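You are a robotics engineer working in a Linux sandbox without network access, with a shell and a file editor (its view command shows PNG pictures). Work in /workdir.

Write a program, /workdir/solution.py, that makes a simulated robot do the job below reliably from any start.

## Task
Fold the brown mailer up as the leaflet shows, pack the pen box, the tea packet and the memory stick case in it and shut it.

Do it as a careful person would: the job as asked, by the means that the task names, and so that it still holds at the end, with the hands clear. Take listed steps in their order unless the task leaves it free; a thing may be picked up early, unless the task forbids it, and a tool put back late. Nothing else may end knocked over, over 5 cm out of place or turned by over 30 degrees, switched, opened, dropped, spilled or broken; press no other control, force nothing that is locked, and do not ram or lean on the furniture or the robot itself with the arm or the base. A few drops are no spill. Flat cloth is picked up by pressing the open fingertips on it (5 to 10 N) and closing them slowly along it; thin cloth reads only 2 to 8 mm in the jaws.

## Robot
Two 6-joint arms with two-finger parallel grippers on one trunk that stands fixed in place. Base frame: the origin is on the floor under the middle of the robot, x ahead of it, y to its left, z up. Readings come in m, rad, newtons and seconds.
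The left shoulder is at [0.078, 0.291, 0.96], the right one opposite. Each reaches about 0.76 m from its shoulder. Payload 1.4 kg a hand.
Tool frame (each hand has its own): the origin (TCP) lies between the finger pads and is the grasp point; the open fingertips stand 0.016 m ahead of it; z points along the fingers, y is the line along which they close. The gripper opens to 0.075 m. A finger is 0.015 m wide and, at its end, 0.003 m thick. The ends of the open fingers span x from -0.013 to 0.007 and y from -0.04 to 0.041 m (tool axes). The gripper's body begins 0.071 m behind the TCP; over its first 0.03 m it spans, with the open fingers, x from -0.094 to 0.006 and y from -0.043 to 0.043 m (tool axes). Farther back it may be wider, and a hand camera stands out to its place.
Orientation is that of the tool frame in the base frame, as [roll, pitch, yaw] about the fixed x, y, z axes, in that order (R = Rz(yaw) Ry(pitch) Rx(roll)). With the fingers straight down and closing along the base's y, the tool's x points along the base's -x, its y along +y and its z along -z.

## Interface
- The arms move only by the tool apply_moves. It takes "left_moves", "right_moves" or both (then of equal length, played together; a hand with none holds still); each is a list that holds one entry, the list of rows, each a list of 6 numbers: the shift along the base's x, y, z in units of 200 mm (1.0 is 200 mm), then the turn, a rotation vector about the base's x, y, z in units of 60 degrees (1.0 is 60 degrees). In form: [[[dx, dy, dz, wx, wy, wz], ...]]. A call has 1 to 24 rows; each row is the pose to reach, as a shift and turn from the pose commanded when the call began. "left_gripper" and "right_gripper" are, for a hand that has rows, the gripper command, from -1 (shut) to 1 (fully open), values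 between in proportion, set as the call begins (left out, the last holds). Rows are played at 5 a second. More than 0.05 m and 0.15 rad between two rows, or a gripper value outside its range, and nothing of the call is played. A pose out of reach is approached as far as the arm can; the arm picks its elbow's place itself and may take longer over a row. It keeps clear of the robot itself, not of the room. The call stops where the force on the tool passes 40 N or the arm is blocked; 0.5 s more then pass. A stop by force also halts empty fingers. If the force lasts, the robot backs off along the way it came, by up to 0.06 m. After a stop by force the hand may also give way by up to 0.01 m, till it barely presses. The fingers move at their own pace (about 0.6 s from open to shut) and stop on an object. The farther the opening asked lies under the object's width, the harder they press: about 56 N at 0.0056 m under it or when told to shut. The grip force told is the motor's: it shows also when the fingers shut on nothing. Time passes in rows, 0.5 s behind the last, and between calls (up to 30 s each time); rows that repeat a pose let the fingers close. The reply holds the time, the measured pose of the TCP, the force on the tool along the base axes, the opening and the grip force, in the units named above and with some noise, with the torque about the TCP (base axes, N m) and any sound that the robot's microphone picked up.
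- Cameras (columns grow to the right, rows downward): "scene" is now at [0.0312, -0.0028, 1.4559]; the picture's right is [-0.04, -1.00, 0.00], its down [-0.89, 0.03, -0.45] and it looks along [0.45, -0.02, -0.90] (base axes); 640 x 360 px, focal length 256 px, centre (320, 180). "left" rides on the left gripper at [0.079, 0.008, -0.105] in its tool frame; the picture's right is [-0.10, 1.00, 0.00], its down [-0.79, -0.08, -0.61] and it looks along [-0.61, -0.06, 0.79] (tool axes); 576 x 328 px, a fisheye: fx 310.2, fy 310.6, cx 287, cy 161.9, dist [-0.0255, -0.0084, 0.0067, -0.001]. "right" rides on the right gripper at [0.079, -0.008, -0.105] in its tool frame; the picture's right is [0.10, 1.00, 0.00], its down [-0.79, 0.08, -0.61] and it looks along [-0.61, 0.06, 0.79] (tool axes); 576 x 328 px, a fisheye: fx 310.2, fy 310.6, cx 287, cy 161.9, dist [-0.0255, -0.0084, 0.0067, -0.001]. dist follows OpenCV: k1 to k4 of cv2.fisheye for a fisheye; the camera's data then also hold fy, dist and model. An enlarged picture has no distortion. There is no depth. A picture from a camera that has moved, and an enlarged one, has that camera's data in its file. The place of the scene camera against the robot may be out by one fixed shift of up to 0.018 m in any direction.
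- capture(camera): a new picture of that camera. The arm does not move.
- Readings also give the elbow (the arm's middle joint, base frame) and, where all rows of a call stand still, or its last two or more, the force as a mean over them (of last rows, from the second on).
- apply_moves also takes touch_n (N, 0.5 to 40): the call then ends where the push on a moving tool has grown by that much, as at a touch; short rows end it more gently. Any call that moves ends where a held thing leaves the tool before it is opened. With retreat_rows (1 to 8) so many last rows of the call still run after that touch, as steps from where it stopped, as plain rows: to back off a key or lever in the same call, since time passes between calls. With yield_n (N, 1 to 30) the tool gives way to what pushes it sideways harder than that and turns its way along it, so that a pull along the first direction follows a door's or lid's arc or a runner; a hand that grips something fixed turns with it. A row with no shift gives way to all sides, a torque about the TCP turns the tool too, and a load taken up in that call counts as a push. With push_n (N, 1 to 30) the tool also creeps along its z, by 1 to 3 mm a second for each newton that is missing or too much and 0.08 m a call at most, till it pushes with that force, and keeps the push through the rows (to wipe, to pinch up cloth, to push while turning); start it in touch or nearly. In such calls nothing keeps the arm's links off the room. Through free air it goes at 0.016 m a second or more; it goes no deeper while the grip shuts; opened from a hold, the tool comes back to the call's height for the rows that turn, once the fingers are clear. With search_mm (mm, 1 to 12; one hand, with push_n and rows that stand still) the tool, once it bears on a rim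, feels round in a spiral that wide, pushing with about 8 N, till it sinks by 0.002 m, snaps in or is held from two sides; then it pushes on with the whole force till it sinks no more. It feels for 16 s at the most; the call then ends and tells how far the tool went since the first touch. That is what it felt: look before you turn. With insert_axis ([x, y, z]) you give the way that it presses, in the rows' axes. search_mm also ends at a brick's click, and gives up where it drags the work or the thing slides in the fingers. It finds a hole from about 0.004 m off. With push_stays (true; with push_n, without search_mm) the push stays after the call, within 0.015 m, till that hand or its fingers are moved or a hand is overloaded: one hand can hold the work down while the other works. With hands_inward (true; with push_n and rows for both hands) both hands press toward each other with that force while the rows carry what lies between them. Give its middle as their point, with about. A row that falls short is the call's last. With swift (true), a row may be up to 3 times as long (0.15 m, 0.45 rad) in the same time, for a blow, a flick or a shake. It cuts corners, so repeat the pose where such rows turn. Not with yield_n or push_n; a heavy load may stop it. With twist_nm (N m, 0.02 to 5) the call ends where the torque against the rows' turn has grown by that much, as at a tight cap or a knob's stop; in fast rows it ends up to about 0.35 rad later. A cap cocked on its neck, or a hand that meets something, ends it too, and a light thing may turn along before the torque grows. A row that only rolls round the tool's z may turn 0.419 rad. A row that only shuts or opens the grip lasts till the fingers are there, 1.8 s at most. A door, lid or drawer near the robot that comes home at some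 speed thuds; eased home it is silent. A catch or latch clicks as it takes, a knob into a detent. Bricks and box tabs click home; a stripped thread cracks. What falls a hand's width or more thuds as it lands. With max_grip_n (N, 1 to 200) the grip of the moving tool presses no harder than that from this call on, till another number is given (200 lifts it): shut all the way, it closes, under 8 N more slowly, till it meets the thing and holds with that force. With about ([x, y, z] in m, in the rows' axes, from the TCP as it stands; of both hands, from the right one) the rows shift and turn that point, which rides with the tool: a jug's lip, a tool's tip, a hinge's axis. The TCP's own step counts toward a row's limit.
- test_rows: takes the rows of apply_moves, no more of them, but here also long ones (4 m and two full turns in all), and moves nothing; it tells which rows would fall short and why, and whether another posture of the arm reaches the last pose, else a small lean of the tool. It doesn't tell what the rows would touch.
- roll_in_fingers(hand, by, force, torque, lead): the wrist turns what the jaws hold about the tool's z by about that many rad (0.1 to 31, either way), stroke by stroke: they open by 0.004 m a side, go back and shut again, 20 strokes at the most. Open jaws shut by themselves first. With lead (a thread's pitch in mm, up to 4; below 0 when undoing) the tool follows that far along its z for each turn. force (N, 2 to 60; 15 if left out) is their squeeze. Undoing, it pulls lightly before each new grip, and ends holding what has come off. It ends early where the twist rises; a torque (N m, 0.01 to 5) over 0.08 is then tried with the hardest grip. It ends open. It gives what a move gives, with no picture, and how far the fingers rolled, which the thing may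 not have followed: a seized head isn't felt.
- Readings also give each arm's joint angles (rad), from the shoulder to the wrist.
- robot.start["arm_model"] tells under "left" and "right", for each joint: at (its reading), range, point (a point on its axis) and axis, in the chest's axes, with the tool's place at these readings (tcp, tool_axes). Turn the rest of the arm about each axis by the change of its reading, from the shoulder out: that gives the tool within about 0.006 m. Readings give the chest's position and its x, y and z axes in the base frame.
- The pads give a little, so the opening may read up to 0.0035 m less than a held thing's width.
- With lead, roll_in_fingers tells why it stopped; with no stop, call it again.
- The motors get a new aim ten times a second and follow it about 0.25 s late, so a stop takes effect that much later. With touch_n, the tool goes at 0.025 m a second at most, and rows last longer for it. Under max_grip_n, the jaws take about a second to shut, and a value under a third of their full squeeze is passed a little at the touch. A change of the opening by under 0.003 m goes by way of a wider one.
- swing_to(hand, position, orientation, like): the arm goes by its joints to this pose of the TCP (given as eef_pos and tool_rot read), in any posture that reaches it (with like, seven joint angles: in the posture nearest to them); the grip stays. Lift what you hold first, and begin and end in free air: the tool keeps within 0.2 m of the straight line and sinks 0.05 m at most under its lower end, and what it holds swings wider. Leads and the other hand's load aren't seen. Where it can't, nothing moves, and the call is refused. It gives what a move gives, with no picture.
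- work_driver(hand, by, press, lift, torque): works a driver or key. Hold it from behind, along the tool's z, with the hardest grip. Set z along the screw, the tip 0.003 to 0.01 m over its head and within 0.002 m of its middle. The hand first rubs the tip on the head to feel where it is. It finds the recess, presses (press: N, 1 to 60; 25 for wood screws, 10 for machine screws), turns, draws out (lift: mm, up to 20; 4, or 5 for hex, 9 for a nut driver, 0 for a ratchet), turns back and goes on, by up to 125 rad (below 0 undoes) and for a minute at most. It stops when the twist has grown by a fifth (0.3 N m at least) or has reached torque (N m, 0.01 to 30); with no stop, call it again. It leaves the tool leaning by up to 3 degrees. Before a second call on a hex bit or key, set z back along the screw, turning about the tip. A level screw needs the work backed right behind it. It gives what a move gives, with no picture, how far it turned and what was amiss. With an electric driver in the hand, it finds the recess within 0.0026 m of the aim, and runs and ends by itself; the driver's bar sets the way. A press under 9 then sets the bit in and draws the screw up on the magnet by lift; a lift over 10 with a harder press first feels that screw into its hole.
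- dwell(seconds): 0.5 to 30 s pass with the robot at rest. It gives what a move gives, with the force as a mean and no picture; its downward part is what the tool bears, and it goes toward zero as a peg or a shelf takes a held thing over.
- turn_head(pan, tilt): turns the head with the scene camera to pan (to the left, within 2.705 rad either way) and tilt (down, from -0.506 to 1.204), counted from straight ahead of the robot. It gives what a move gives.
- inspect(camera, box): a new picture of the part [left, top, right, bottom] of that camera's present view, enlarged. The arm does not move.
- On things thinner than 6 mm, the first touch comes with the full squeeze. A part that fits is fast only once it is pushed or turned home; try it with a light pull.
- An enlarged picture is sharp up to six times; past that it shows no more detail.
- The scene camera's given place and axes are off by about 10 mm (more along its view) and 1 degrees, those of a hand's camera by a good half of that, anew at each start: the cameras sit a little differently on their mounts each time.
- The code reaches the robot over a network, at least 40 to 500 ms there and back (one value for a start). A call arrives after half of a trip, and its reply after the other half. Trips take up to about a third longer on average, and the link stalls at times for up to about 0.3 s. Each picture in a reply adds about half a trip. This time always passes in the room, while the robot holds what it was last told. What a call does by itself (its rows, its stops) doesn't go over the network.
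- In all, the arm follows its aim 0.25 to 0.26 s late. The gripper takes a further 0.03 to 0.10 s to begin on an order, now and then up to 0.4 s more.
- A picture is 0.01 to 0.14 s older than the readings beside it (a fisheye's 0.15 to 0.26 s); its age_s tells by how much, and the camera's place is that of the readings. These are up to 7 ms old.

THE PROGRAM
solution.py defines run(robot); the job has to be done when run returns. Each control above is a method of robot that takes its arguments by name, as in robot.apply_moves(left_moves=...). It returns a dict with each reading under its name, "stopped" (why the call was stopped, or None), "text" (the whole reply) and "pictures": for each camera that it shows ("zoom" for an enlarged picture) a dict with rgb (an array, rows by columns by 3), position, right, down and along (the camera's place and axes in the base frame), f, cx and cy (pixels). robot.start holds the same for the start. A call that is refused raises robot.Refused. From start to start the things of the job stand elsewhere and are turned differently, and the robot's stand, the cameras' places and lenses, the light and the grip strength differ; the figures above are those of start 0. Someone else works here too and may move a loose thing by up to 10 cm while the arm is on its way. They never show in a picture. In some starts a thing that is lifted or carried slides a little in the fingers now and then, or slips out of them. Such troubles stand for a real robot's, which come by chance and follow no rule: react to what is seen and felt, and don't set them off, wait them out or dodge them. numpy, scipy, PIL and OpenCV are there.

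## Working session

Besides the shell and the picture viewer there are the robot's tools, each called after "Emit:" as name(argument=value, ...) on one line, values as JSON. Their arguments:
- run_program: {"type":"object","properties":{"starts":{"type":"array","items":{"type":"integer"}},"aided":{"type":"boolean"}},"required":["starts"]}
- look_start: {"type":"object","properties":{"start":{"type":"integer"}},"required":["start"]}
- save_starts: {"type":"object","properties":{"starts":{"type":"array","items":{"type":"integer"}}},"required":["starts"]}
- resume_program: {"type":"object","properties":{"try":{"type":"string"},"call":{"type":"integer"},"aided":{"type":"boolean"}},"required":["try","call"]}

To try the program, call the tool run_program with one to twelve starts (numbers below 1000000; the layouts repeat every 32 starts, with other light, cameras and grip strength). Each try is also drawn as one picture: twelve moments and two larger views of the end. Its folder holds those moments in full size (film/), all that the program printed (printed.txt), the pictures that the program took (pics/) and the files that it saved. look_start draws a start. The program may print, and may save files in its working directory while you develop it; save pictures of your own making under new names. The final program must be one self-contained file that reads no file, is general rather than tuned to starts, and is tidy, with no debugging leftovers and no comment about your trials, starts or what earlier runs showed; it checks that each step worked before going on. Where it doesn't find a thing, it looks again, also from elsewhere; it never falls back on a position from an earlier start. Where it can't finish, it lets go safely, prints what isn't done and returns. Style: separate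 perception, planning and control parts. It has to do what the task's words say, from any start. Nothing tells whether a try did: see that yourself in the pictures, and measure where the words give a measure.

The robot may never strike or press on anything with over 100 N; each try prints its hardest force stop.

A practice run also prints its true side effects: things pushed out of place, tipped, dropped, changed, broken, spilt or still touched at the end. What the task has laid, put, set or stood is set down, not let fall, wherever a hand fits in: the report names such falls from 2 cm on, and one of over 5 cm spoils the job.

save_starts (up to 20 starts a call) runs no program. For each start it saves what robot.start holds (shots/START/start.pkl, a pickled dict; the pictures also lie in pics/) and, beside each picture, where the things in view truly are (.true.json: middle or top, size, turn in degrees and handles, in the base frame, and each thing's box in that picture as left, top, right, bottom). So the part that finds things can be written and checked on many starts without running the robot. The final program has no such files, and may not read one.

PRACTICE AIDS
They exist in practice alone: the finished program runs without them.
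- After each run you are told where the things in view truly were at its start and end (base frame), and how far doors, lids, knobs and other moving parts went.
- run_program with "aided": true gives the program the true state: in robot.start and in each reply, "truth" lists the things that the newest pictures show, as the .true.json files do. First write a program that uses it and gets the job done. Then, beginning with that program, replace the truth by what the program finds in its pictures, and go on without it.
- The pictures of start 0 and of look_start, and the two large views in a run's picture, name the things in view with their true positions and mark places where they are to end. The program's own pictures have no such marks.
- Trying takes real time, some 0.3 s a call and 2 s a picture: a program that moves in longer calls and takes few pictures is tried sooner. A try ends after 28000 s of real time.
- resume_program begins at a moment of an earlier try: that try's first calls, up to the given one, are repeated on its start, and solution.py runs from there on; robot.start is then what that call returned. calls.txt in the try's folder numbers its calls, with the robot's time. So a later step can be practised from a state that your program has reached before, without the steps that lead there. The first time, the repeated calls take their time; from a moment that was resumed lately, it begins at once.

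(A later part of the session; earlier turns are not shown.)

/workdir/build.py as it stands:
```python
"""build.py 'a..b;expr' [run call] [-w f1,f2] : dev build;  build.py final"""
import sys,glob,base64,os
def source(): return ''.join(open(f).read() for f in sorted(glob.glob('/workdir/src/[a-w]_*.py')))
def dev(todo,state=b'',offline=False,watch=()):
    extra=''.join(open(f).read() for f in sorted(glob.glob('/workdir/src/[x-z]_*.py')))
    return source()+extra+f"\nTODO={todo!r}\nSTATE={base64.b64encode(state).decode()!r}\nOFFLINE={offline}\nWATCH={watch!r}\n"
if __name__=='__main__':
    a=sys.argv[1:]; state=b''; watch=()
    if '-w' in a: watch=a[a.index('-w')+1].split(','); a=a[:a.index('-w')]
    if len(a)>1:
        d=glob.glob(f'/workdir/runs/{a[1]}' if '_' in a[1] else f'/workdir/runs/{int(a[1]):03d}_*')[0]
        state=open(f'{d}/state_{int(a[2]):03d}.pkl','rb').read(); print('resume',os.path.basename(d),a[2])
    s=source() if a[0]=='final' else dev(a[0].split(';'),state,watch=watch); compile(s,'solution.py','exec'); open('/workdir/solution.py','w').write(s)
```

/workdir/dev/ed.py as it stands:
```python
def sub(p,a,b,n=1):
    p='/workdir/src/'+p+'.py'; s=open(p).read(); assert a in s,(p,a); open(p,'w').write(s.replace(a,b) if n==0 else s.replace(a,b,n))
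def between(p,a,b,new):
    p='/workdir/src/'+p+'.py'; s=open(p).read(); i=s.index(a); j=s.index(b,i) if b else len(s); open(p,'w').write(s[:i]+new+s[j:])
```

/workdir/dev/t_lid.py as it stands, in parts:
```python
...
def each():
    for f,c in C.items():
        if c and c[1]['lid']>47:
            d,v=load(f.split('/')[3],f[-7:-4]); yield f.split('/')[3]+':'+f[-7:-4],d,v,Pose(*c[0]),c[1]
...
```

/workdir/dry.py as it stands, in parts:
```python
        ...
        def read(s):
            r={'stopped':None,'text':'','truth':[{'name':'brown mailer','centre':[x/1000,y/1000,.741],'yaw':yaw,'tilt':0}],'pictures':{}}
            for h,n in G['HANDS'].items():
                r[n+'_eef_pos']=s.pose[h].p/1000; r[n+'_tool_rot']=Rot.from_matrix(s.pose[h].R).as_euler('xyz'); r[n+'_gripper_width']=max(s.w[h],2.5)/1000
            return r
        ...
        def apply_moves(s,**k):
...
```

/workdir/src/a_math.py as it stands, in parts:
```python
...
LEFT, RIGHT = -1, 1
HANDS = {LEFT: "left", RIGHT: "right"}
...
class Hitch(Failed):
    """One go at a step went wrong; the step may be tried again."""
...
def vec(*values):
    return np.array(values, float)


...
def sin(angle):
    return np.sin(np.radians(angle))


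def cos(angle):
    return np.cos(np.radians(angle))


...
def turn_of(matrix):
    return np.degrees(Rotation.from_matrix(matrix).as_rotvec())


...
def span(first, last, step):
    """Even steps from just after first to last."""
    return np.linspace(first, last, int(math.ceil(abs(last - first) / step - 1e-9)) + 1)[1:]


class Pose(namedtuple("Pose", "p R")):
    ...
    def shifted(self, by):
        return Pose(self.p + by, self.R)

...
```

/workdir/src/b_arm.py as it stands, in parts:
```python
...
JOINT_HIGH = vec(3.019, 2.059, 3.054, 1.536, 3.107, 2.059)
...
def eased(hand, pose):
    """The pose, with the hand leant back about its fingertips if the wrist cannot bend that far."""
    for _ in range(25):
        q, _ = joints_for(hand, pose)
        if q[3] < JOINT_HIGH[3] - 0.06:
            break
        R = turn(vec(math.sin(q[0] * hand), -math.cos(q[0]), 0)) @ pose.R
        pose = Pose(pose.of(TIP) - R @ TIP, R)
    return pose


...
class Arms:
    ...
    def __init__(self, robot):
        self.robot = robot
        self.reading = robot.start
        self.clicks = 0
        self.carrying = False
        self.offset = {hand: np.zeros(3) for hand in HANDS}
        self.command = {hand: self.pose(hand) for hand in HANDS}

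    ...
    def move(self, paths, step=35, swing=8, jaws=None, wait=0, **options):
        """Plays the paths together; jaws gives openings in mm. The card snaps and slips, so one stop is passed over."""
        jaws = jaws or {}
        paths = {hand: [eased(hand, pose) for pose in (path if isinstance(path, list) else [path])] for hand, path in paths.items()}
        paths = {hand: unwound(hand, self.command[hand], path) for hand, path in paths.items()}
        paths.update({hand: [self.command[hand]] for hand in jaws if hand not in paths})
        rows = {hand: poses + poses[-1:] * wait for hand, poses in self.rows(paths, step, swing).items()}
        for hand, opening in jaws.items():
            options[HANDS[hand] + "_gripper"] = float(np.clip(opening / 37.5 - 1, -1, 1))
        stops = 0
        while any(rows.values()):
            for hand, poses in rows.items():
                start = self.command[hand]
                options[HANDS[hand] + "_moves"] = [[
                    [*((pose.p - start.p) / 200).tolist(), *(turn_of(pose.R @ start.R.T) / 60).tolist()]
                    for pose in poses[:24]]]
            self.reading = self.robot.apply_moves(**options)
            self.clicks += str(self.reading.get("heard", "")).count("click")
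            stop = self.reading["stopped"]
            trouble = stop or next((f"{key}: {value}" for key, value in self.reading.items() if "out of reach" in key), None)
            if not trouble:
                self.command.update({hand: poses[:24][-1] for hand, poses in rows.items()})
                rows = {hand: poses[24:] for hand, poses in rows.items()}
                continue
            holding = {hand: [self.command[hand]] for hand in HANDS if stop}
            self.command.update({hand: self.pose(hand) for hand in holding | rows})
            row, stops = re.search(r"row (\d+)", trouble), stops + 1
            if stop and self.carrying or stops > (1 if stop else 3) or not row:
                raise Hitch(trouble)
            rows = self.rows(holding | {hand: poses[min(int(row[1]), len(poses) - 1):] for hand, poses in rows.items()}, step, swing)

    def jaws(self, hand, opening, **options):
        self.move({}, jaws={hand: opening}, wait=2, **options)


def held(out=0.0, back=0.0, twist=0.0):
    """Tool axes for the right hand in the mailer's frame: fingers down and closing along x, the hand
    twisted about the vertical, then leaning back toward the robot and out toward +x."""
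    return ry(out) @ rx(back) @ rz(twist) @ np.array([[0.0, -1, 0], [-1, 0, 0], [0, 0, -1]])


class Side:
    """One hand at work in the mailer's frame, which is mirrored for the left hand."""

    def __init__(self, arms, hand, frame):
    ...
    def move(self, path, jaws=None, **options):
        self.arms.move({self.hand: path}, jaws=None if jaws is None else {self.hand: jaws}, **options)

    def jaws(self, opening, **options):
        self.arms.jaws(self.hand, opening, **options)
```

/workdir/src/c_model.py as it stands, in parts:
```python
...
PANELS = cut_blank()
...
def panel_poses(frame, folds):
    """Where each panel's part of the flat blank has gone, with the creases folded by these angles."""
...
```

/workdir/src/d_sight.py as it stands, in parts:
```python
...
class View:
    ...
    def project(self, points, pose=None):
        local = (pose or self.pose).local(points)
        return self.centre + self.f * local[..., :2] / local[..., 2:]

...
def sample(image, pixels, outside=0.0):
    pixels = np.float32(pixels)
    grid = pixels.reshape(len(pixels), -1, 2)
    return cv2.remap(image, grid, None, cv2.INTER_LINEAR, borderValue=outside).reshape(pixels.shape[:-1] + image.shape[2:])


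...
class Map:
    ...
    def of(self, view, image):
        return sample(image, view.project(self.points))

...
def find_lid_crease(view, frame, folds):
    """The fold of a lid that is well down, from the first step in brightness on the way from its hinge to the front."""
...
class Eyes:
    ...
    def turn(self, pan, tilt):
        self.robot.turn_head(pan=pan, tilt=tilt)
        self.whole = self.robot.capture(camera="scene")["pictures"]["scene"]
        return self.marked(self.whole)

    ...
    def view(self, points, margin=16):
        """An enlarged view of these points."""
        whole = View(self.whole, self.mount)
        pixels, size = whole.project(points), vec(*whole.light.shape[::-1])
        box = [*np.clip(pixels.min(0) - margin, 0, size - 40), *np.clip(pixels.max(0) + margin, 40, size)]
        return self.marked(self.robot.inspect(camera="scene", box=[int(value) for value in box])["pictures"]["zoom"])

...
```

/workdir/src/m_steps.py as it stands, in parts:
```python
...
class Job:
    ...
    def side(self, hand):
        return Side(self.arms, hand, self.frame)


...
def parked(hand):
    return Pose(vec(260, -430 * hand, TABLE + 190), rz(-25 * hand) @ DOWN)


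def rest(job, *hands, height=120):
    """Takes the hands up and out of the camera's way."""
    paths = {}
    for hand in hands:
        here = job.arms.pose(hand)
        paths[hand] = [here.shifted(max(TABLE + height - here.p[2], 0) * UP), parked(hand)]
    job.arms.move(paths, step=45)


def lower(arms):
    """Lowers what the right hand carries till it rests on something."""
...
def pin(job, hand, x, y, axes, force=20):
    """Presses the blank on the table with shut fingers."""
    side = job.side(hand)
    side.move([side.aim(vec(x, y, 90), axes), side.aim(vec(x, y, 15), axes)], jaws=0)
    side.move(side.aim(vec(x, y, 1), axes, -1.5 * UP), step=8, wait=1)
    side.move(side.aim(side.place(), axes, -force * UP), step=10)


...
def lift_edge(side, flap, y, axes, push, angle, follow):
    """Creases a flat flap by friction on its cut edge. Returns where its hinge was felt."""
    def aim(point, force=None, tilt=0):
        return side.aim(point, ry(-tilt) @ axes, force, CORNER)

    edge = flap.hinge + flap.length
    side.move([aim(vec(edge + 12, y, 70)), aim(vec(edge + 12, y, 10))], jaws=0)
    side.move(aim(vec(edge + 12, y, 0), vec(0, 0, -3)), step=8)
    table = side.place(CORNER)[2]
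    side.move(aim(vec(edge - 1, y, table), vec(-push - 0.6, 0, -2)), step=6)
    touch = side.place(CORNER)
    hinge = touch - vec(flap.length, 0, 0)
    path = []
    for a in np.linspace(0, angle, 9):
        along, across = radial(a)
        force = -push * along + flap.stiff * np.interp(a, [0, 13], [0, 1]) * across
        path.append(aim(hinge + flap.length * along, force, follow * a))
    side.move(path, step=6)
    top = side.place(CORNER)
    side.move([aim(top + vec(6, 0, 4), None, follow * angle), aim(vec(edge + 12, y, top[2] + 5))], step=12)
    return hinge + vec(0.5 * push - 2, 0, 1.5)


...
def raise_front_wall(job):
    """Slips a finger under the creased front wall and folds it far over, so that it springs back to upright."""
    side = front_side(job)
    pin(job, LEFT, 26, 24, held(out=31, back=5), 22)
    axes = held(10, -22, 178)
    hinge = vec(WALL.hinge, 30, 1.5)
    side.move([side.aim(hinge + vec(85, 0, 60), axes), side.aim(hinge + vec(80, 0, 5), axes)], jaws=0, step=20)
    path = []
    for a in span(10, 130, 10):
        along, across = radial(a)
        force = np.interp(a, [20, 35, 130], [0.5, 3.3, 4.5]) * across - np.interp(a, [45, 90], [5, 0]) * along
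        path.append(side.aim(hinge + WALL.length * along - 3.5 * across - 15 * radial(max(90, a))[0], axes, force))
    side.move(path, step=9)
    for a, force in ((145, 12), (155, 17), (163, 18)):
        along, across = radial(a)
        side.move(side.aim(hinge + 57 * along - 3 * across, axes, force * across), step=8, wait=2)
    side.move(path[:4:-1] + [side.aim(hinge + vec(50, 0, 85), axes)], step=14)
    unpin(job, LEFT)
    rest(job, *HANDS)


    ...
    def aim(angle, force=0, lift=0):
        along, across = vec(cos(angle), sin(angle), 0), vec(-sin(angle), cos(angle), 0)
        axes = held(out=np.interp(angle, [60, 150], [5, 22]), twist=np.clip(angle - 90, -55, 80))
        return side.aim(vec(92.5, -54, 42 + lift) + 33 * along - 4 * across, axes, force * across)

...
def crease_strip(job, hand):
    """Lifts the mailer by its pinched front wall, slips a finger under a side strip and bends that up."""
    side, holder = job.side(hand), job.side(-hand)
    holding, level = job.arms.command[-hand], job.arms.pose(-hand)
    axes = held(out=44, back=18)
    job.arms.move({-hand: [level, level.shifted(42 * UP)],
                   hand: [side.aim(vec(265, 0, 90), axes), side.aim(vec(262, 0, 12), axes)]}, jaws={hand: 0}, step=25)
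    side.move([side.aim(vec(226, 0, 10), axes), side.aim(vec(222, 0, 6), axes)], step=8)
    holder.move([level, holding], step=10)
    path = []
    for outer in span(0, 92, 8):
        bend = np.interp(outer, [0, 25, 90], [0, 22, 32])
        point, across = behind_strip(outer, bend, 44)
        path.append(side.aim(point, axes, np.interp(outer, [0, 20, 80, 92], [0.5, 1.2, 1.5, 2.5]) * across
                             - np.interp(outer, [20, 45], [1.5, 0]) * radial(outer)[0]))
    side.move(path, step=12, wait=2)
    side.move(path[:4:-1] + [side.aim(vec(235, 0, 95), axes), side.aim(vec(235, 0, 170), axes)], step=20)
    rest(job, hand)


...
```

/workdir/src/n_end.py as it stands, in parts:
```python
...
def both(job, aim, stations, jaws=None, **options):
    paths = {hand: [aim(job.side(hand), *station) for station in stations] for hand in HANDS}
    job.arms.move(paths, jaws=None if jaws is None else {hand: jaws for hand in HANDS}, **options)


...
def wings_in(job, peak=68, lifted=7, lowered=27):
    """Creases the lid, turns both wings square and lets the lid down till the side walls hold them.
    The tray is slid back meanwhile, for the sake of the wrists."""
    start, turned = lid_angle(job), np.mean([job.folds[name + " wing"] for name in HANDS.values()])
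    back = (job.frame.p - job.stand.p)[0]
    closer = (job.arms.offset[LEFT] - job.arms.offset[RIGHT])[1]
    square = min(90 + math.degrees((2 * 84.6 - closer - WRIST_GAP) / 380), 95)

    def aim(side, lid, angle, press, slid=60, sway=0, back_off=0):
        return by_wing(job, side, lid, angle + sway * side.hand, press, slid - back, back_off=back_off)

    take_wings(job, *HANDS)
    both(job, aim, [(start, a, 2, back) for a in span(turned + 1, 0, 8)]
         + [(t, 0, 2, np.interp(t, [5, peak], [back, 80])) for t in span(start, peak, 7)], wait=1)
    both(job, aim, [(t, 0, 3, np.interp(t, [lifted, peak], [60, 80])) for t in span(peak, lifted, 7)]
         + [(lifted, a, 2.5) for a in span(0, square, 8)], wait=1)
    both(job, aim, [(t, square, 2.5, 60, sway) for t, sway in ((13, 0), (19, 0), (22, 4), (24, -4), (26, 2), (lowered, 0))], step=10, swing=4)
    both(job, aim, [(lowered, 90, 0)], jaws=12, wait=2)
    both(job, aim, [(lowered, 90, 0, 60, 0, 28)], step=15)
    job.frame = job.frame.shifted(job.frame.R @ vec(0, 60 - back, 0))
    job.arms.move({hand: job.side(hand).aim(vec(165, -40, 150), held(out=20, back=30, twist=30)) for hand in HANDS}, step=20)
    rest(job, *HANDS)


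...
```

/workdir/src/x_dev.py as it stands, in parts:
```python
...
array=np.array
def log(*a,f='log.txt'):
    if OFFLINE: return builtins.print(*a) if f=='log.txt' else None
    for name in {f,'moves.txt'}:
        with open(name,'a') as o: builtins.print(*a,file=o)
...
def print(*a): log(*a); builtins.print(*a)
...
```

```bash
cd /workdir; cat > /tmp/e1.py <<'EOF'
exec(open('dev/ed.py').read())
sub('b_arm','''        self.carrying = False
''','''        self.carrying = False
        self.adrift = set()
''')
between('b_arm','''        stops = 0
        while any(rows.values()):''','''    def jaws(self, hand, opening, **options):
        self.move({}''','''        stops = 0
        while any(rows.values()):
            for hand, poses in rows.items():
                start = self.command[hand]
                options[HANDS[hand] + "_moves"] = [[
                    [*((pose.p - start.p) / 200).tolist(), *(turn_of(pose.R @ start.R.T) / 60).tolist()]
                    for pose in poses[:24]]]
            idle = {hand: self.pose(hand) for hand in HANDS if hand not in rows}
            self.reading = self.robot.apply_moves(**options)
            self.clicks += str(self.reading.get("heard", "")).count("click")
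            stop = self.reading["stopped"]
            trouble = stop or next((f"{key}: {value}" for key, value in self.reading.items() if "out of reach" in key), None)
            if not trouble:
                self.command.update({hand: poses[:24][-1] for hand, poses in rows.items()})
                rows = {hand: poses[24:] for hand, poses in rows.items()}
                continue
            holding = {hand: [self.command[hand]] for hand in HANDS if stop}
            self.command.update({hand: idle.get(hand) or self.pose(hand) for hand in holding | rows})
            self.adrift.update(holding | rows)
            row, short = re.search(r"row (\\d+)", trouble), re.search(r"short by ([\\d.]+) m", trouble)
            nearly = bool(short) and float(short[1]) <= 0.015
            stops += not nearly
            if stop and self.carrying or stops > (1 if stop else 3) or not row:
                raise Hitch(trouble)
            left = {hand: poses[int(row[1]):] or poses[-1:] * (not nearly) for hand, poses in rows.items()}
            rows = self.rows(holding | left, step, swing)

    def anchor(self, hand):
        """After a stop it is only roughly known what pose the robot holds. This tells it anew, in free air."""
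        name, pose = HANDS[hand], self.command[hand]
        self.reading = self.robot.swing_to(hand=name, position=((pose.p - self.offset[hand]) / 1000).tolist(), like=self.reading[name + "_joint angles"],
                                           orientation=Rotation.from_matrix(pose.R).as_euler("xyz").tolist())
        self.adrift.discard(hand)

''')
sub('b_arm','''        if q[3] < JOINT_HIGH[3] - 0.06:
            break
        R = turn(vec(math.sin(q[0] * hand), -math.cos(q[0]), 0)) @ pose.R
''','''        if abs(q[3]) < JOINT_HIGH[3] - 0.06:
            break
        R = turn(vec(math.sin(q[0] * hand), -math.cos(q[0]), 0) * np.sign(q[3])) @ pose.R
''')
sub('b_arm','with the hand leant back about','with the hand leant about')
sub('m_steps','''    job.arms.move(paths, step=45)
''','''    job.arms.move(paths, step=45)
    for hand in job.arms.adrift & set(hands):
        job.arms.anchor(hand)
''')
sub('m_steps','side.aim(vec(x, y, 15), axes)], jaws=0)','side.aim(vec(x, y, 20), axes)], jaws=0)')
sub('m_steps','aim(vec(edge + 12, y, 10))], jaws=0)','aim(vec(edge + 12, y, 18))], jaws=0)')
sub('m_steps','''    side.move([side.aim(hinge + vec(85, 0, 60), axes), side.aim(hinge + vec(80, 0, 5), axes)], jaws=0, step=20)
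''','''    side.move([side.aim(hinge + vec(85, 0, 60), axes), side.aim(hinge + vec(82, 0, 22), axes)], jaws=0, step=20)
    side.move(side.aim(hinge + vec(80, 0, 5), axes), step=7)
''')
sub('m_steps','side.aim(vec(262, 0, 12), axes)]}','side.aim(vec(262, 0, 18), axes)]}')
sub('m_steps','side.move([side.aim(vec(226, 0, 10), axes), side.aim(vec(222, 0, 6), axes)], step=8)','side.move([side.aim(vec(254, 0, 12), axes), side.aim(vec(226, 0, 10), axes), side.aim(vec(222, 0, 6), axes)], step=8)')
EOF
python3 /tmp/e1.py; awk '$1>=289 && $1<=309' runs/081_start8/moves.txt | cut -c1-230;  awk '$1>=332 && $1<=342' runs/081_start21/moves.txt | cut -c1-230
```

```text
289 look q0.99 lid -1/? tuck 49/? e-4,1,-0.8  @388,35,-92
290 take_wings:4 r[132  72 132] F[-0.8  0.1 -1.1] w45.0 R1 l[134  69 125] F[-0.3  0.   0.8] w45.4 R2  @388,35,-92
291 take_wings:5 r[132  70 131] F[-0.6  0.2 -0.9] w2.0 R1 l[134  70 124] F[-0.1 -0.3  1. ] w2.0 R1 Rw=0 lid=-2 @386,36,-93
292 wings_in:12 r[131  99  94] F[-1.2  2.1 -3.5] w2.0 R5 l[135 105  95] F[-0.6 -0.3 -2.5] w2.0 R3  @478,33,-93
293 wings_in:14 r[ 82  85 130] F[-0.2 -0.7 -4. ] w2.0 R6 l[ 86  81 121] F[-0.1 -1.1 -2.3] w2.0 R3 Rw=94 lid=14 Lw=90 @459,32,-91
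294 wings_in:16 r[ 83  69 108] F[-0.4 -0.2 -4. ] w2.0 R3 l[ 86  67 101] F[-0.4 -0.3 -2.8] w2.0 R3 Rw=95 @460,32,-90
295 wings_in:17 r[ 87  67 104] F[-0.8  0.8 -0.9] w12.1 R1 l[ 87  67 101] F[-0.4  0.1 -0.1] w12.4 R1 Rw=87 Lw=86 @460,32,-90
296 wings_in:18 r[ 86  40 103] F[ 0.2 -2.   1. ] w12.1 R1 l[ 86  40 101] F[ 0.1 -3.2  1.9] w12.5 R1 Rw=86 @448,34,-92
297 wings_in:20 r[162 -40 150] F[ 0.5 -0.4  0.4] w12.0 R3 l[165 -41 149] F[ 0.1 -0.3  0.3] w12.4 R3 Rw=40 lid=22 Lw=79 @423,68,-98
298 rest:6 r[ 469 -173  173] F[ 0.6 -0.2  1.1] w12.0 R4 l[ 386 -215  174] F[ 0.3 -0.2  0.4] w12.4 R2  @423,68,-98
299 look q0.73 lid 31/22 tuck 52/48 Lw 74/79 Rw 41/40 e0,-0,-0.5  @423,68,-98
300 take_wings:4 r[122   9 111] F[-2.   2.5 -1.8] w45.4 R3  @423,68,-98
301 take_wings:5 r[119  11 115] F[-1.3  2.  -1.8] w2.4 R1 lid=28 Lw=82 @427,74,-98 T2
302 lift_lid:4 r[119  28 123] F[ 2.7 -1.7 -2. ] w2.4 R2 Rw=28 lid=27 @420,91,-110 T23
303 let_go:3 r[116  31 128] F[ 0.9 -0.7  0.2] w2.4 R1 Rw=36 lid=10 Lwt=89 @426,82,-103 T6
304 let_go:4 r[116  31 127] F[ 1.3 -1.1  0.7] w30.1 R1 lid=23 @432,81,-99
305 let_go:5 r[141   9 146] F[ 2.9 -2.6  2.9] w30.1 R2 Rw=40 lid=26 @432,80,-99
306 rest:6 r[516 -90 174] F[ 0.2  0.2 -0.3] w30.1 R3 Liw=90 Lw=49 @432,80,-99
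307 look q1.00 lid 31/26 tuck 53/47 Lw 43/49 Rw 41/40 e-3,0,-0.8  @432,80,-99
308 take_wings:4 r[121   9 109] F[-0.6  0.9 -0.5] w45.1 R3 l[120   6 110] F[-1.9  4.2 -2.4] w44.8 R2  @432,80,-99
309 take_wings:5 r[121  13 112] F[ 0.2 -0.7  0.1] w2.2 R3 l[125  10 112] F[-2.5  3.4 -2.2] w2.1 R3 Rw=43 Lw=45 @434,81,-99 T1
332 look q0.98 lid 0/? tuck 49/? e-5,0,0.2  @390,39,-92
333 take_wings:4 r[132  71 133] F[-1.   0.4 -1.6] w45.1 R2 l[134  71 126] F[-0.3 -0.   0.4] w45.0 R3  @390,39,-92
334 take_wings:5 r[133  72 132] F[-0.9  0.2 -1.2] w2.0 R1 l[133  69 125] F[-0.1  0.1  0.6] w2.2 R1 lid=-1 @385,40,-93
335 wings_in:12 r[132 105  96] F[-1.9  2.7 -4. ] w2.2 R4 l[133 109  95] F[-0.5  0.4 -2.7] w2.2 R4  @483,36,-92
336 wings_in:14 r[ 86  93 130] F[-0.5 -1.9 -3.5] w2.2 R3 l[ 82  86 123] F[ 0.3 -0.2 -2.9] w2.2 R3 Lw=90 Rw=94 lid=15 @465,34,-90
337 wings_in:16 r[ 86  75 108] F[-0.9  0.4 -4.5] w2.2 R2 l[ 82  72 101] F[ 0.3  0.2 -3. ] w2.2 R6  @465,34,-90
338 wings_in:17 r[ 87  72 103] F[-0.9  1.6 -1.1] w12.4 R1 l[86 72 99] F[-0.1 -0.   0.2] w12.0 R1 Low=90 Lw=87 Rw=88 @465,36,-91
339 wings_in:18 r[ 85  46 103] F[ 0.4 -2.3  1.4] w12.4 R2 l[ 86  45 101] F[ 0.2 -2.5  1.7] w12.0 R2 Rw=87 @462,36,-92
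340 wings_in:20 r[165 -41 150] F[ 0.1 -0.   0. ] w12.4 R3 l[165 -42 150] F[-0.   0.1 -0.1] w12.0 R4  @462,37,-92
341 rest:6 r[ 471 -188  173] F[0.4 0.  0.7] w12.4 R3 l[ 386 -215  174] F[ 0.2  0.  -0.3] w12.0 R3  @462,37,-92
342 look q1.00 lid 35/? tuck 50/47 Lw 87/87 Rw 87/87 e-5,1,-0.2  @462,37,-92
```

```bash
cd /workdir; cat > /tmp/e2.py <<'EOF'
exec(open('dev/ed.py').read())
sub('n_end','''    both(job, aim, [(start, a, 2, back) for a in span(turned + 1, 0, 8)]
         + [(t, 0, 2, np.interp(t, [5, peak], [back, 80])) for t in span(start, peak, 7)], wait=1)
''','''    both(job, aim, [(start, a, 2, back) for a in span(turned + 1, 0, 8)])
    job.frame = job.stand.shifted(vec(back, 0, 0))
    both(job, aim, [(t, 0, 2, np.interp(t, [5, peak], [back, 80])) for t in span(start - 7, peak, 7)], step=22, wait=1)
''')
sub('n_end','(lowered, 90, 0, 60, 0, 28)], step=15)','(lowered, 90, 0, 60, 0, 46)], step=15)')
EOF
python3 /tmp/e2.py; cat > /tmp/t.py <<'EOF'
__name__='x'
exec(open('/workdir/dev/t_lid.py').read())
for name,d,v,F,fo in each():
    red=np.log(v.rgb[...,0]+10)
    crease=[(x,PANELS['tuck'].hinge[1],0) for x in range(-74,75,2)]; o=[]; o2=[]
    for a in range(53,104):
        px=v.project(panel_poses(F,{**fo,'lid':a})['lid'].of(crease)); s=sample(red,px-(0,2.5))-sample(red,px+(0,2.5)); o.append(np.median(s)); o2.append(np.mean(np.r_[s[:5],s[-5:]]))
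    o=np.array(o); o2=np.array(o2); k=np.abs(o[:31]).argmax(); k2=np.abs(o2[:31]).argmax()
    print(name,d['true'].get('lid'),'old',find_lid_crease(v,F,fo),'med %.3f@%d'%(o[k],53+k),'edge %.3f@%d'%(o2[k2],53+k2),'first',53+int(((o<-0.04)|(o>0.055)).argmax()),53+int((np.abs(o2)>0.04).argmax()))
EOF
python3 /tmp/t.py
```

```text
074_start0:307 None old 66 med -0.192@68 edge -0.175@68 first 66 66
074_start0:315 None old 94 med 0.017@71 edge -0.012@73 first 95 94
074_start2:324 None old 73 med -0.282@75 edge -0.279@75 first 73 73
074_start2:332 None old 95 med 0.017@73 edge -0.042@60 first 96 60
074_start7:335 None old 69 med -0.193@70 edge -0.213@69 first 69 69
074_start7:343 None old 93 med 0.027@71 edge -0.038@58 first 93 93
076_start12:309 65.7 old 55 med -0.118@65 edge -0.278@66 first 64 64
076_start12:322 None old 77 med 0.057@77 edge -0.078@79 first 77 53
076_start12:330 None old 92 med 0.042@70 edge -0.049@64 first 93 63
076_start4:348 66.2 old 54 med -0.070@68 edge -0.578@66 first 61 53
076_start4:361 63.8 old 53 med -0.048@63 edge -0.196@64 first 62 63
076_start4:374 69.8 old 55 med -0.077@58 edge -0.118@75 first 58 53
076_start6:305 71.7 old 72 med -0.180@73 edge -0.182@72 first 72 70
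076_start6:313 None old 93 med 0.014@71 edge -0.031@53 first 93 93
078_start4:362 None old 71 med -0.071@76 edge -0.074@76 first 71 56
078_start4:370 None old 92 med 0.029@70 edge -0.072@75 first 93 70
078_start9:302 None old 71 med -0.275@73 edge -0.279@73 first 71 55
078_start9:310 None old 94 med 0.026@71 edge -0.040@66 first 94 93
081_start1:333 None old 73 med -0.159@75 edge -0.167@75 first 73 56
081_start1:341 None old 92 med 0.018@70 edge -0.061@68 first 93 67
081_start10:322 None old 79 med -0.239@81 edge -0.262@81 first 79 78
081_start10:329 None old 92 med 0.019@70 edge -0.028@55 first 92 91
081_start21:356 None old 69 med -0.168@71 edge -0.151@71 first 70 68
081_start21:364 None old 94 med 0.022@72 edge -0.051@61 first 95 60
081_start31:339 None old 70 med -0.114@73 edge -0.112@72 first 70 55
081_start31:347 None old 93 med 0.019@70 edge -0.049@70 first 93 65
081_start8:350 73.4 old 71 med -0.191@74 edge -0.190@74 first 73 55
081_start8:359 98.2 old 59 med 0.042@69 edge -0.071@75 first 94 53
081_start8:366 98.2 old 59 med 0.041@69 edge -0.079@75 first 94 53
081_start8:373 98.2 old 59 med 0.042@69 edge -0.078@75 first 94 53
081_start8:380 98.2 old 59 med 0.048@69 edge -0.077@75 first 94 53
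```

```bash
cd /workdir; cat > /tmp/e3.py <<'EOF'
exec(open('dev/ed.py').read())
between('d_sight','def find_lid_crease','# ---------------------------------------------------------------- perception: the table','''def find_lid_crease(view, frame, folds):
    """The fold of a lid that is well down, from the first step in brightness that runs right across it."""
    crease = [(x, PANELS["tuck"].hinge[1], 0) for x in range(-74, 75, 2)]
    red = np.log(view.rgb[..., 0] + 10)
    for angle in range(53, 104):
        pixels = view.project(panel_poses(frame, {**folds, "lid": angle})["lid"].of(crease))
        if not -0.04 < np.median(sample(red, pixels - (0, 2.5)) - sample(red, pixels + (0, 2.5))) < 0.056:
            break
    return angle


''')
EOF
python3 /tmp/e3.py; cat > src/y_try.py <<'EOF'

def t_anchor(job):
    a=job.arms
    def show(t): log(t,*[(a.pose(h).p-a.command[h].p).round(1) for h in HANDS],*[turn_of(a.pose(h).R@a.command[h].R.T).round(1) for h in HANDS])
    show('rest')
    a.command[LEFT]=a.command[LEFT].shifted(vec(8,5,10)); a.adrift={LEFT,RIGHT}
    show('desync'); rest(job,*HANDS); show('anchored')
    a.move({h:parked(h).shifted(vec(40,0,30)) for h in HANDS}); show('moved')
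    rest(job,*HANDS); show('rest')
EOF
python3 build.py 't_anchor;bend_wings;shut' 081_start8 289
```

```text
resume 081_start8 289
```

Emit:
resume_program(try="081_start8", call=289, aided=true)

```text
start 8: the program ran to its end; ended at 716 s after 38 calls; force stops 0; side effects: none; picture: runs/082_start8/film.png
truly, at the start (base frame, m): brown mailer middle [0.448, 0.187, 0.741], turned -122.0 degrees; pen box middle [0.441, -0.287, 0.748], turned 172.0 degrees; brown mailer inside top [0.451, 0.184, 0.743], turned -122.0 degrees; tea packet middle [0.48, -0.15, 0.748], turned -90.0 degrees; memory stick case middle [0.649, -0.281, 0.748], turned -174.0 degrees; brown mailer right front ear middle [0.311, 0.135, 0.741], turned to -0.0 degrees (shut 90.0, open 0.0); brown mailer right outer wall middle [0.378, 0.075, 0.741], turned to -0.0 degrees (shut 90.0, open 0.0); brown mailer right wall top middle [0.357, 0.043, 0.741], turned to 0.0 degrees (shut 90.0, open 0.0); brown mailer right inner wall middle [0.336, 0.01, 0.741], turned to 0.0 degrees (shut 90.0, open 0.0); brown mailer right back ear middle [0.46, 0.041, 0.741], turned to 0.0 degrees (shut 90.0, open 0.0); brown mailer front wall middle [0.373, 0.234, 0.741], turned to 0.0 degrees (shut 90.0, open 0.0); brown mailer back wall middle [0.524, 0.139, 0.741], turned to -0.0 degrees (shut 90.0, open 0.0); brown mailer right lid wing middle [0.538, -0.002, 0.741], turned to 0.0 degrees (shut 90.0, open 0.0); brown mailer left front ear middle [0.436, 0.332, 0.741], turned to -0.0 degrees (shut 90.0, open 0.0); brown mailer lid middle [0.598, 0.092, 0.741], turned to -0.0 degrees (shut 90.0, open 0.0); brown mailer left outer wall middle [0.518, 0.298, 0.741], turned to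 -0.0 degrees (shut 90.0, open 0.0)
truly, at the end (base frame, m): brown mailer middle [0.443, 0.033, 0.741], turned -88.0 degrees; pen box middle [0.433, 0.037, 0.751], turned -90.0 degrees; brown mailer inside top [0.447, 0.033, 0.743], turned -88.0 degrees; tea packet middle [0.43, 0.036, 0.767], turned -88.0 degrees; memory stick case middle [0.475, 0.052, 0.751], turned -88.0 degrees; brown mailer left wall top middle [0.44, 0.126, 0.813], turned to 87.2 degrees (shut 90.0, open 0.0); brown mailer left front ear middle [0.41, 0.125, 0.776], turned to 89.5 degrees (shut 90.0, open 0.0); brown mailer left outer wall middle [0.44, 0.129, 0.777], turned to 89.6 degrees (shut 90.0, open 0.0); brown mailer left inner wall middle [0.44, 0.122, 0.778], turned to 92.2 degrees (shut 90.0, open 0.0); brown mailer left lid wing middle [0.45, 0.118, 0.784], turned to 89.1 degrees (shut 90.0, open 0.0); brown mailer left back ear middle [0.474, 0.127, 0.778], turned to 89.4 degrees (shut 90.0, open 0.0); red t-shirt middle [0.53, 0.678, 0.77]; brown mailer right front ear middle [0.416, -0.06, 0.776], turned to 89.5 degrees (shut 90.0, open 0.0); brown mailer right wall top middle [0.446, -0.059, 0.812], turned to 91.7 degrees (shut 90.0, open 0.0); brown mailer right outer wall middle [0.446, -0.063, 0.777], turned to 89.6 degrees (shut 90.0, open 0.0); brown mailer front wall middle [0.389, 0.032, 0.777], turned to 89.8 degrees (shut 90.0, open 0.0)
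truly, parts that move: brown mailer right front ear turns from 90 (shut) to 0 (open) degrees: -0 at the start, -67.1 to 172 on the way, 89.5 at the end; brown mailer right outer wall turns from 90 (shut) to 0 (open) degrees: -0 at the start, -0 to 90.5 on the way, 89.6 at the end; brown mailer right wall top turns from 90 (shut) to 0 (open) degrees: 0 at the start, -0.2 to 99 on the way, 91.7 at the end; brown mailer right inner wall turns from 90 (shut) to 0 (open) degrees: 0 at the start, 0 to 105.9 on the way, 87.7 at the end; brown mailer right back ear turns from 90 (shut) to 0 (open) degrees: 0 at the start, 0 to 168 on the way, 89.4 at the end; brown mailer front wall turns from 90 (shut) to 0 (open) degrees: 0 at the start, -0.1 to 158 on the way, 89.8 at the end; brown mailer back wall turns from 90 (shut) to 0 (open) degrees: -0 at the start, -0.1 to 88.7 on the way, 84.2 at the end; brown mailer right lid wing turns from 90 (shut) to 0 (open) degrees: 0 at the start, -0.7 to 94.8 on the way, 89.1 at the end
```

```bash
cd /workdir; cat runs/082_start8/log.txt | cut -c1-220; grep -n "wings_in\|tuck_in" runs/082_start8/moves.txt | cut -c1-200 | head -24; head -12 runs/082_start8/calls.txt
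```

```text
rest [-0.5 -0.3 -0.9] [ 0.8  1.  -1.1] [-0.1  0.2 -0.3] [-0.  -0.3  0.5]
desync [ -8.5  -5.3 -10.9] [ 0.8  1.  -1.1] [-0.1  0.2 -0.3] [-0.  -0.3  0.5]
anchored [-0.5 -1.2 -0.1] [ 0.1  1.1 -0.8] [ 0.2 -0.3 -0.2] [ 0.1 -0.   0.4]
moved [-0.4  1.6 -1.7] [-1.2 -1.3 -0.3] [ 0.  -0.3 -0. ] [ 0.1 -0.2  0.1]
rest [ 2.4 -1.5 -1.1] [ 1.1 -0.8 -0.4] [-0.2  0.2  0. ] [ 0.2  0.2 -0. ]
== t_anchor done 294 t636  @388,35,-92
305 look q0.99 lid 34/? tuck 50/48 Lw 88/86 Rw 89/? e-3,-0,-1.2  @457,39,-89
== bend_wings done 305 t662  @457,39,-89
319 look q1.00 lid 55/? tuck 50/98 e-3,1,-1.1  @443,33,-88
327 look q1.00 lid 56/? tuck 52/? e-4,1,-1.1  @443,33,-88
== shut done 327 t716  @443,33,-88
END Rfe=90 Row=90 Rwt=92 Riw=88 Rbe=89 FW=90 BW=84 Rw=89 Lfe=90 lid=97 Low=90 Lwt=87 Liw=92 Lbe=89 tuck=82 Lw=89 p[ -4 -10  11] t[ -3 -13  27] m[-18  33  11]
14:297 wings_in:12 r[132  68 130] F[-0.2  0.5 -2.9] w2.3 R4 l[134  70 124] F[ 0.2 -0.2 -1. ] w2.0 R2  @385,37,-93
15:298 wings_in:14 r[133 100  94] F[-1.8  2.7 -3.7] w2.3 R5 l[134 104  95] F[-0.4 -0.5 -2.5] w2.0 R3  @477,39,-90
16:299 wings_in:15 r[ 86  85 130] F[-0.6 -0.4 -4.1] w2.3 R4 l[ 84  80 121] F[ 0.2 -0.1 -2.8] w2.0 R2 Rw=94 lid=13 Lw=89 @459,37,-88
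17:300 wings_in:17 r[ 85  68 108] F[-0.9  1.3 -4.7] w2.3 R3 l[ 84  65 100] F[-0.2  1.4 -3.4] w2.0 R4 Rw=95 @459,37,-88
18:301 wings_in:18 r[ 87  67 104] F[-0.8  1.  -1.1] w12.1 R1 l[ 86  66 100] F[-0.3  0.2  0.1] w12.1 R1 Rw=87 Lw=86 @459,39,-88
19:302 wings_in:19 r[ 86  22 105] F[ 0.4 -2.3  1.4] w12.0 R3 l[ 85  23 106] F[ 0.2 -2.8  1.4] w12.1 R2 Rw=86 @457,39,-89
20:303 wings_in:21 r[163 -41 150] F[ 0.4 -0.2  0.3] w12.0 R4 l[165 -41 149] F[ 0.2 -0.3  0.5] w12.1 R4  @457,39,-89
25:307 tuck_in:20 l[-9 73 57] F[ 0.  -0.5  0. ] w0.0 R5 lid=36 @451,38,-87
26:308 tuck_in:22 r[  0  -5 199] F[-0.3  0.1 -0.7] w58.2 R4  @450,38,-87
27:309 tuck_in:23 r[  1 -23 165] F[-0.1  0.2 -0.3] w58.2 R2 l[-9 73 56] F[ 0.1 -0.5  0.2] w0.0 R2 Rw=88 lid=45 tuck=62 Lw=88 @450,38,-87
28:310 tuck_in:24 r[  3 -24 141] F[-0.5  2.2 -1.7] w58.2 R3 l[-9 68 54] F[ 0.  -1.   0.2] w0.0 R3 lid=51 tuck=85 @450,38,-87
29:311 tuck_in:25 r[  2 -11 128] F[-0.9  3.9 -2.7] w58.2 R7 l[-10  68  55] F[-0.  -2.3  0. ] w0.0 R4 tuck=106 @451,39,-87
30:312 tuck_in:26 r[  2   0 120] F[-0.9  3.7 -3. ] w58.2 R5 l[-10  67  56] F[-0.4 -2.1 -0.3] w0.0 R4 tuck=120 @451,39,-87
31:313 tuck_in:27 r[  2 -10  81] F[-0.1  1.6 -2.8] w58.4 R4 l[-10  68  56] F[ 0.  -0.8 -0.1] w0.0 R3 lid=75 tuck=118 @451,39,-86
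32:314 tuck_in:30 r[  1 -14  86] F[ 0.3 -0.5 -5.4] w61.3 R6 l[-10  70  57] F[-0.2  0.1 -0.3] w0.0 R1 lid=72 tuck=112 @451,38,-86
33:315 tuck_in:30 r[  4 -19  86] F[ 0.6 -1.8 -4. ] w75.2 R4 l[-10  71  58] F[-0.1 -0.1 -0.3] w0.0 R1 lid=75 tuck=98 @449,38,-87
34:316 tuck_in:32 r[ 27 -29 152] F[ 0.8 -0.5  1.7] w75.2 R3  @443,33,-88
35:317 tuck_in:33 l[ 90  89 112] F[ 0.4 -0.2  1.1] w0.0 R5  @443,33,-88
1 2.6 s apply_moves
2 3.9 s turn_head
3 4.0 s capture
4 4.9 s inspect
5 9.3 s apply_moves
6 11.8 s apply_moves
7 11.9 s inspect
8 13.5 s apply_moves
9 17.0 s apply_moves
10 17.1 s inspect
11 17.6 s inspect
12 22.8 s apply_moves
```

```bash
cd /workdir; rm src/y_try.py; python3 build.py '..'
```

```text
(no output)
```

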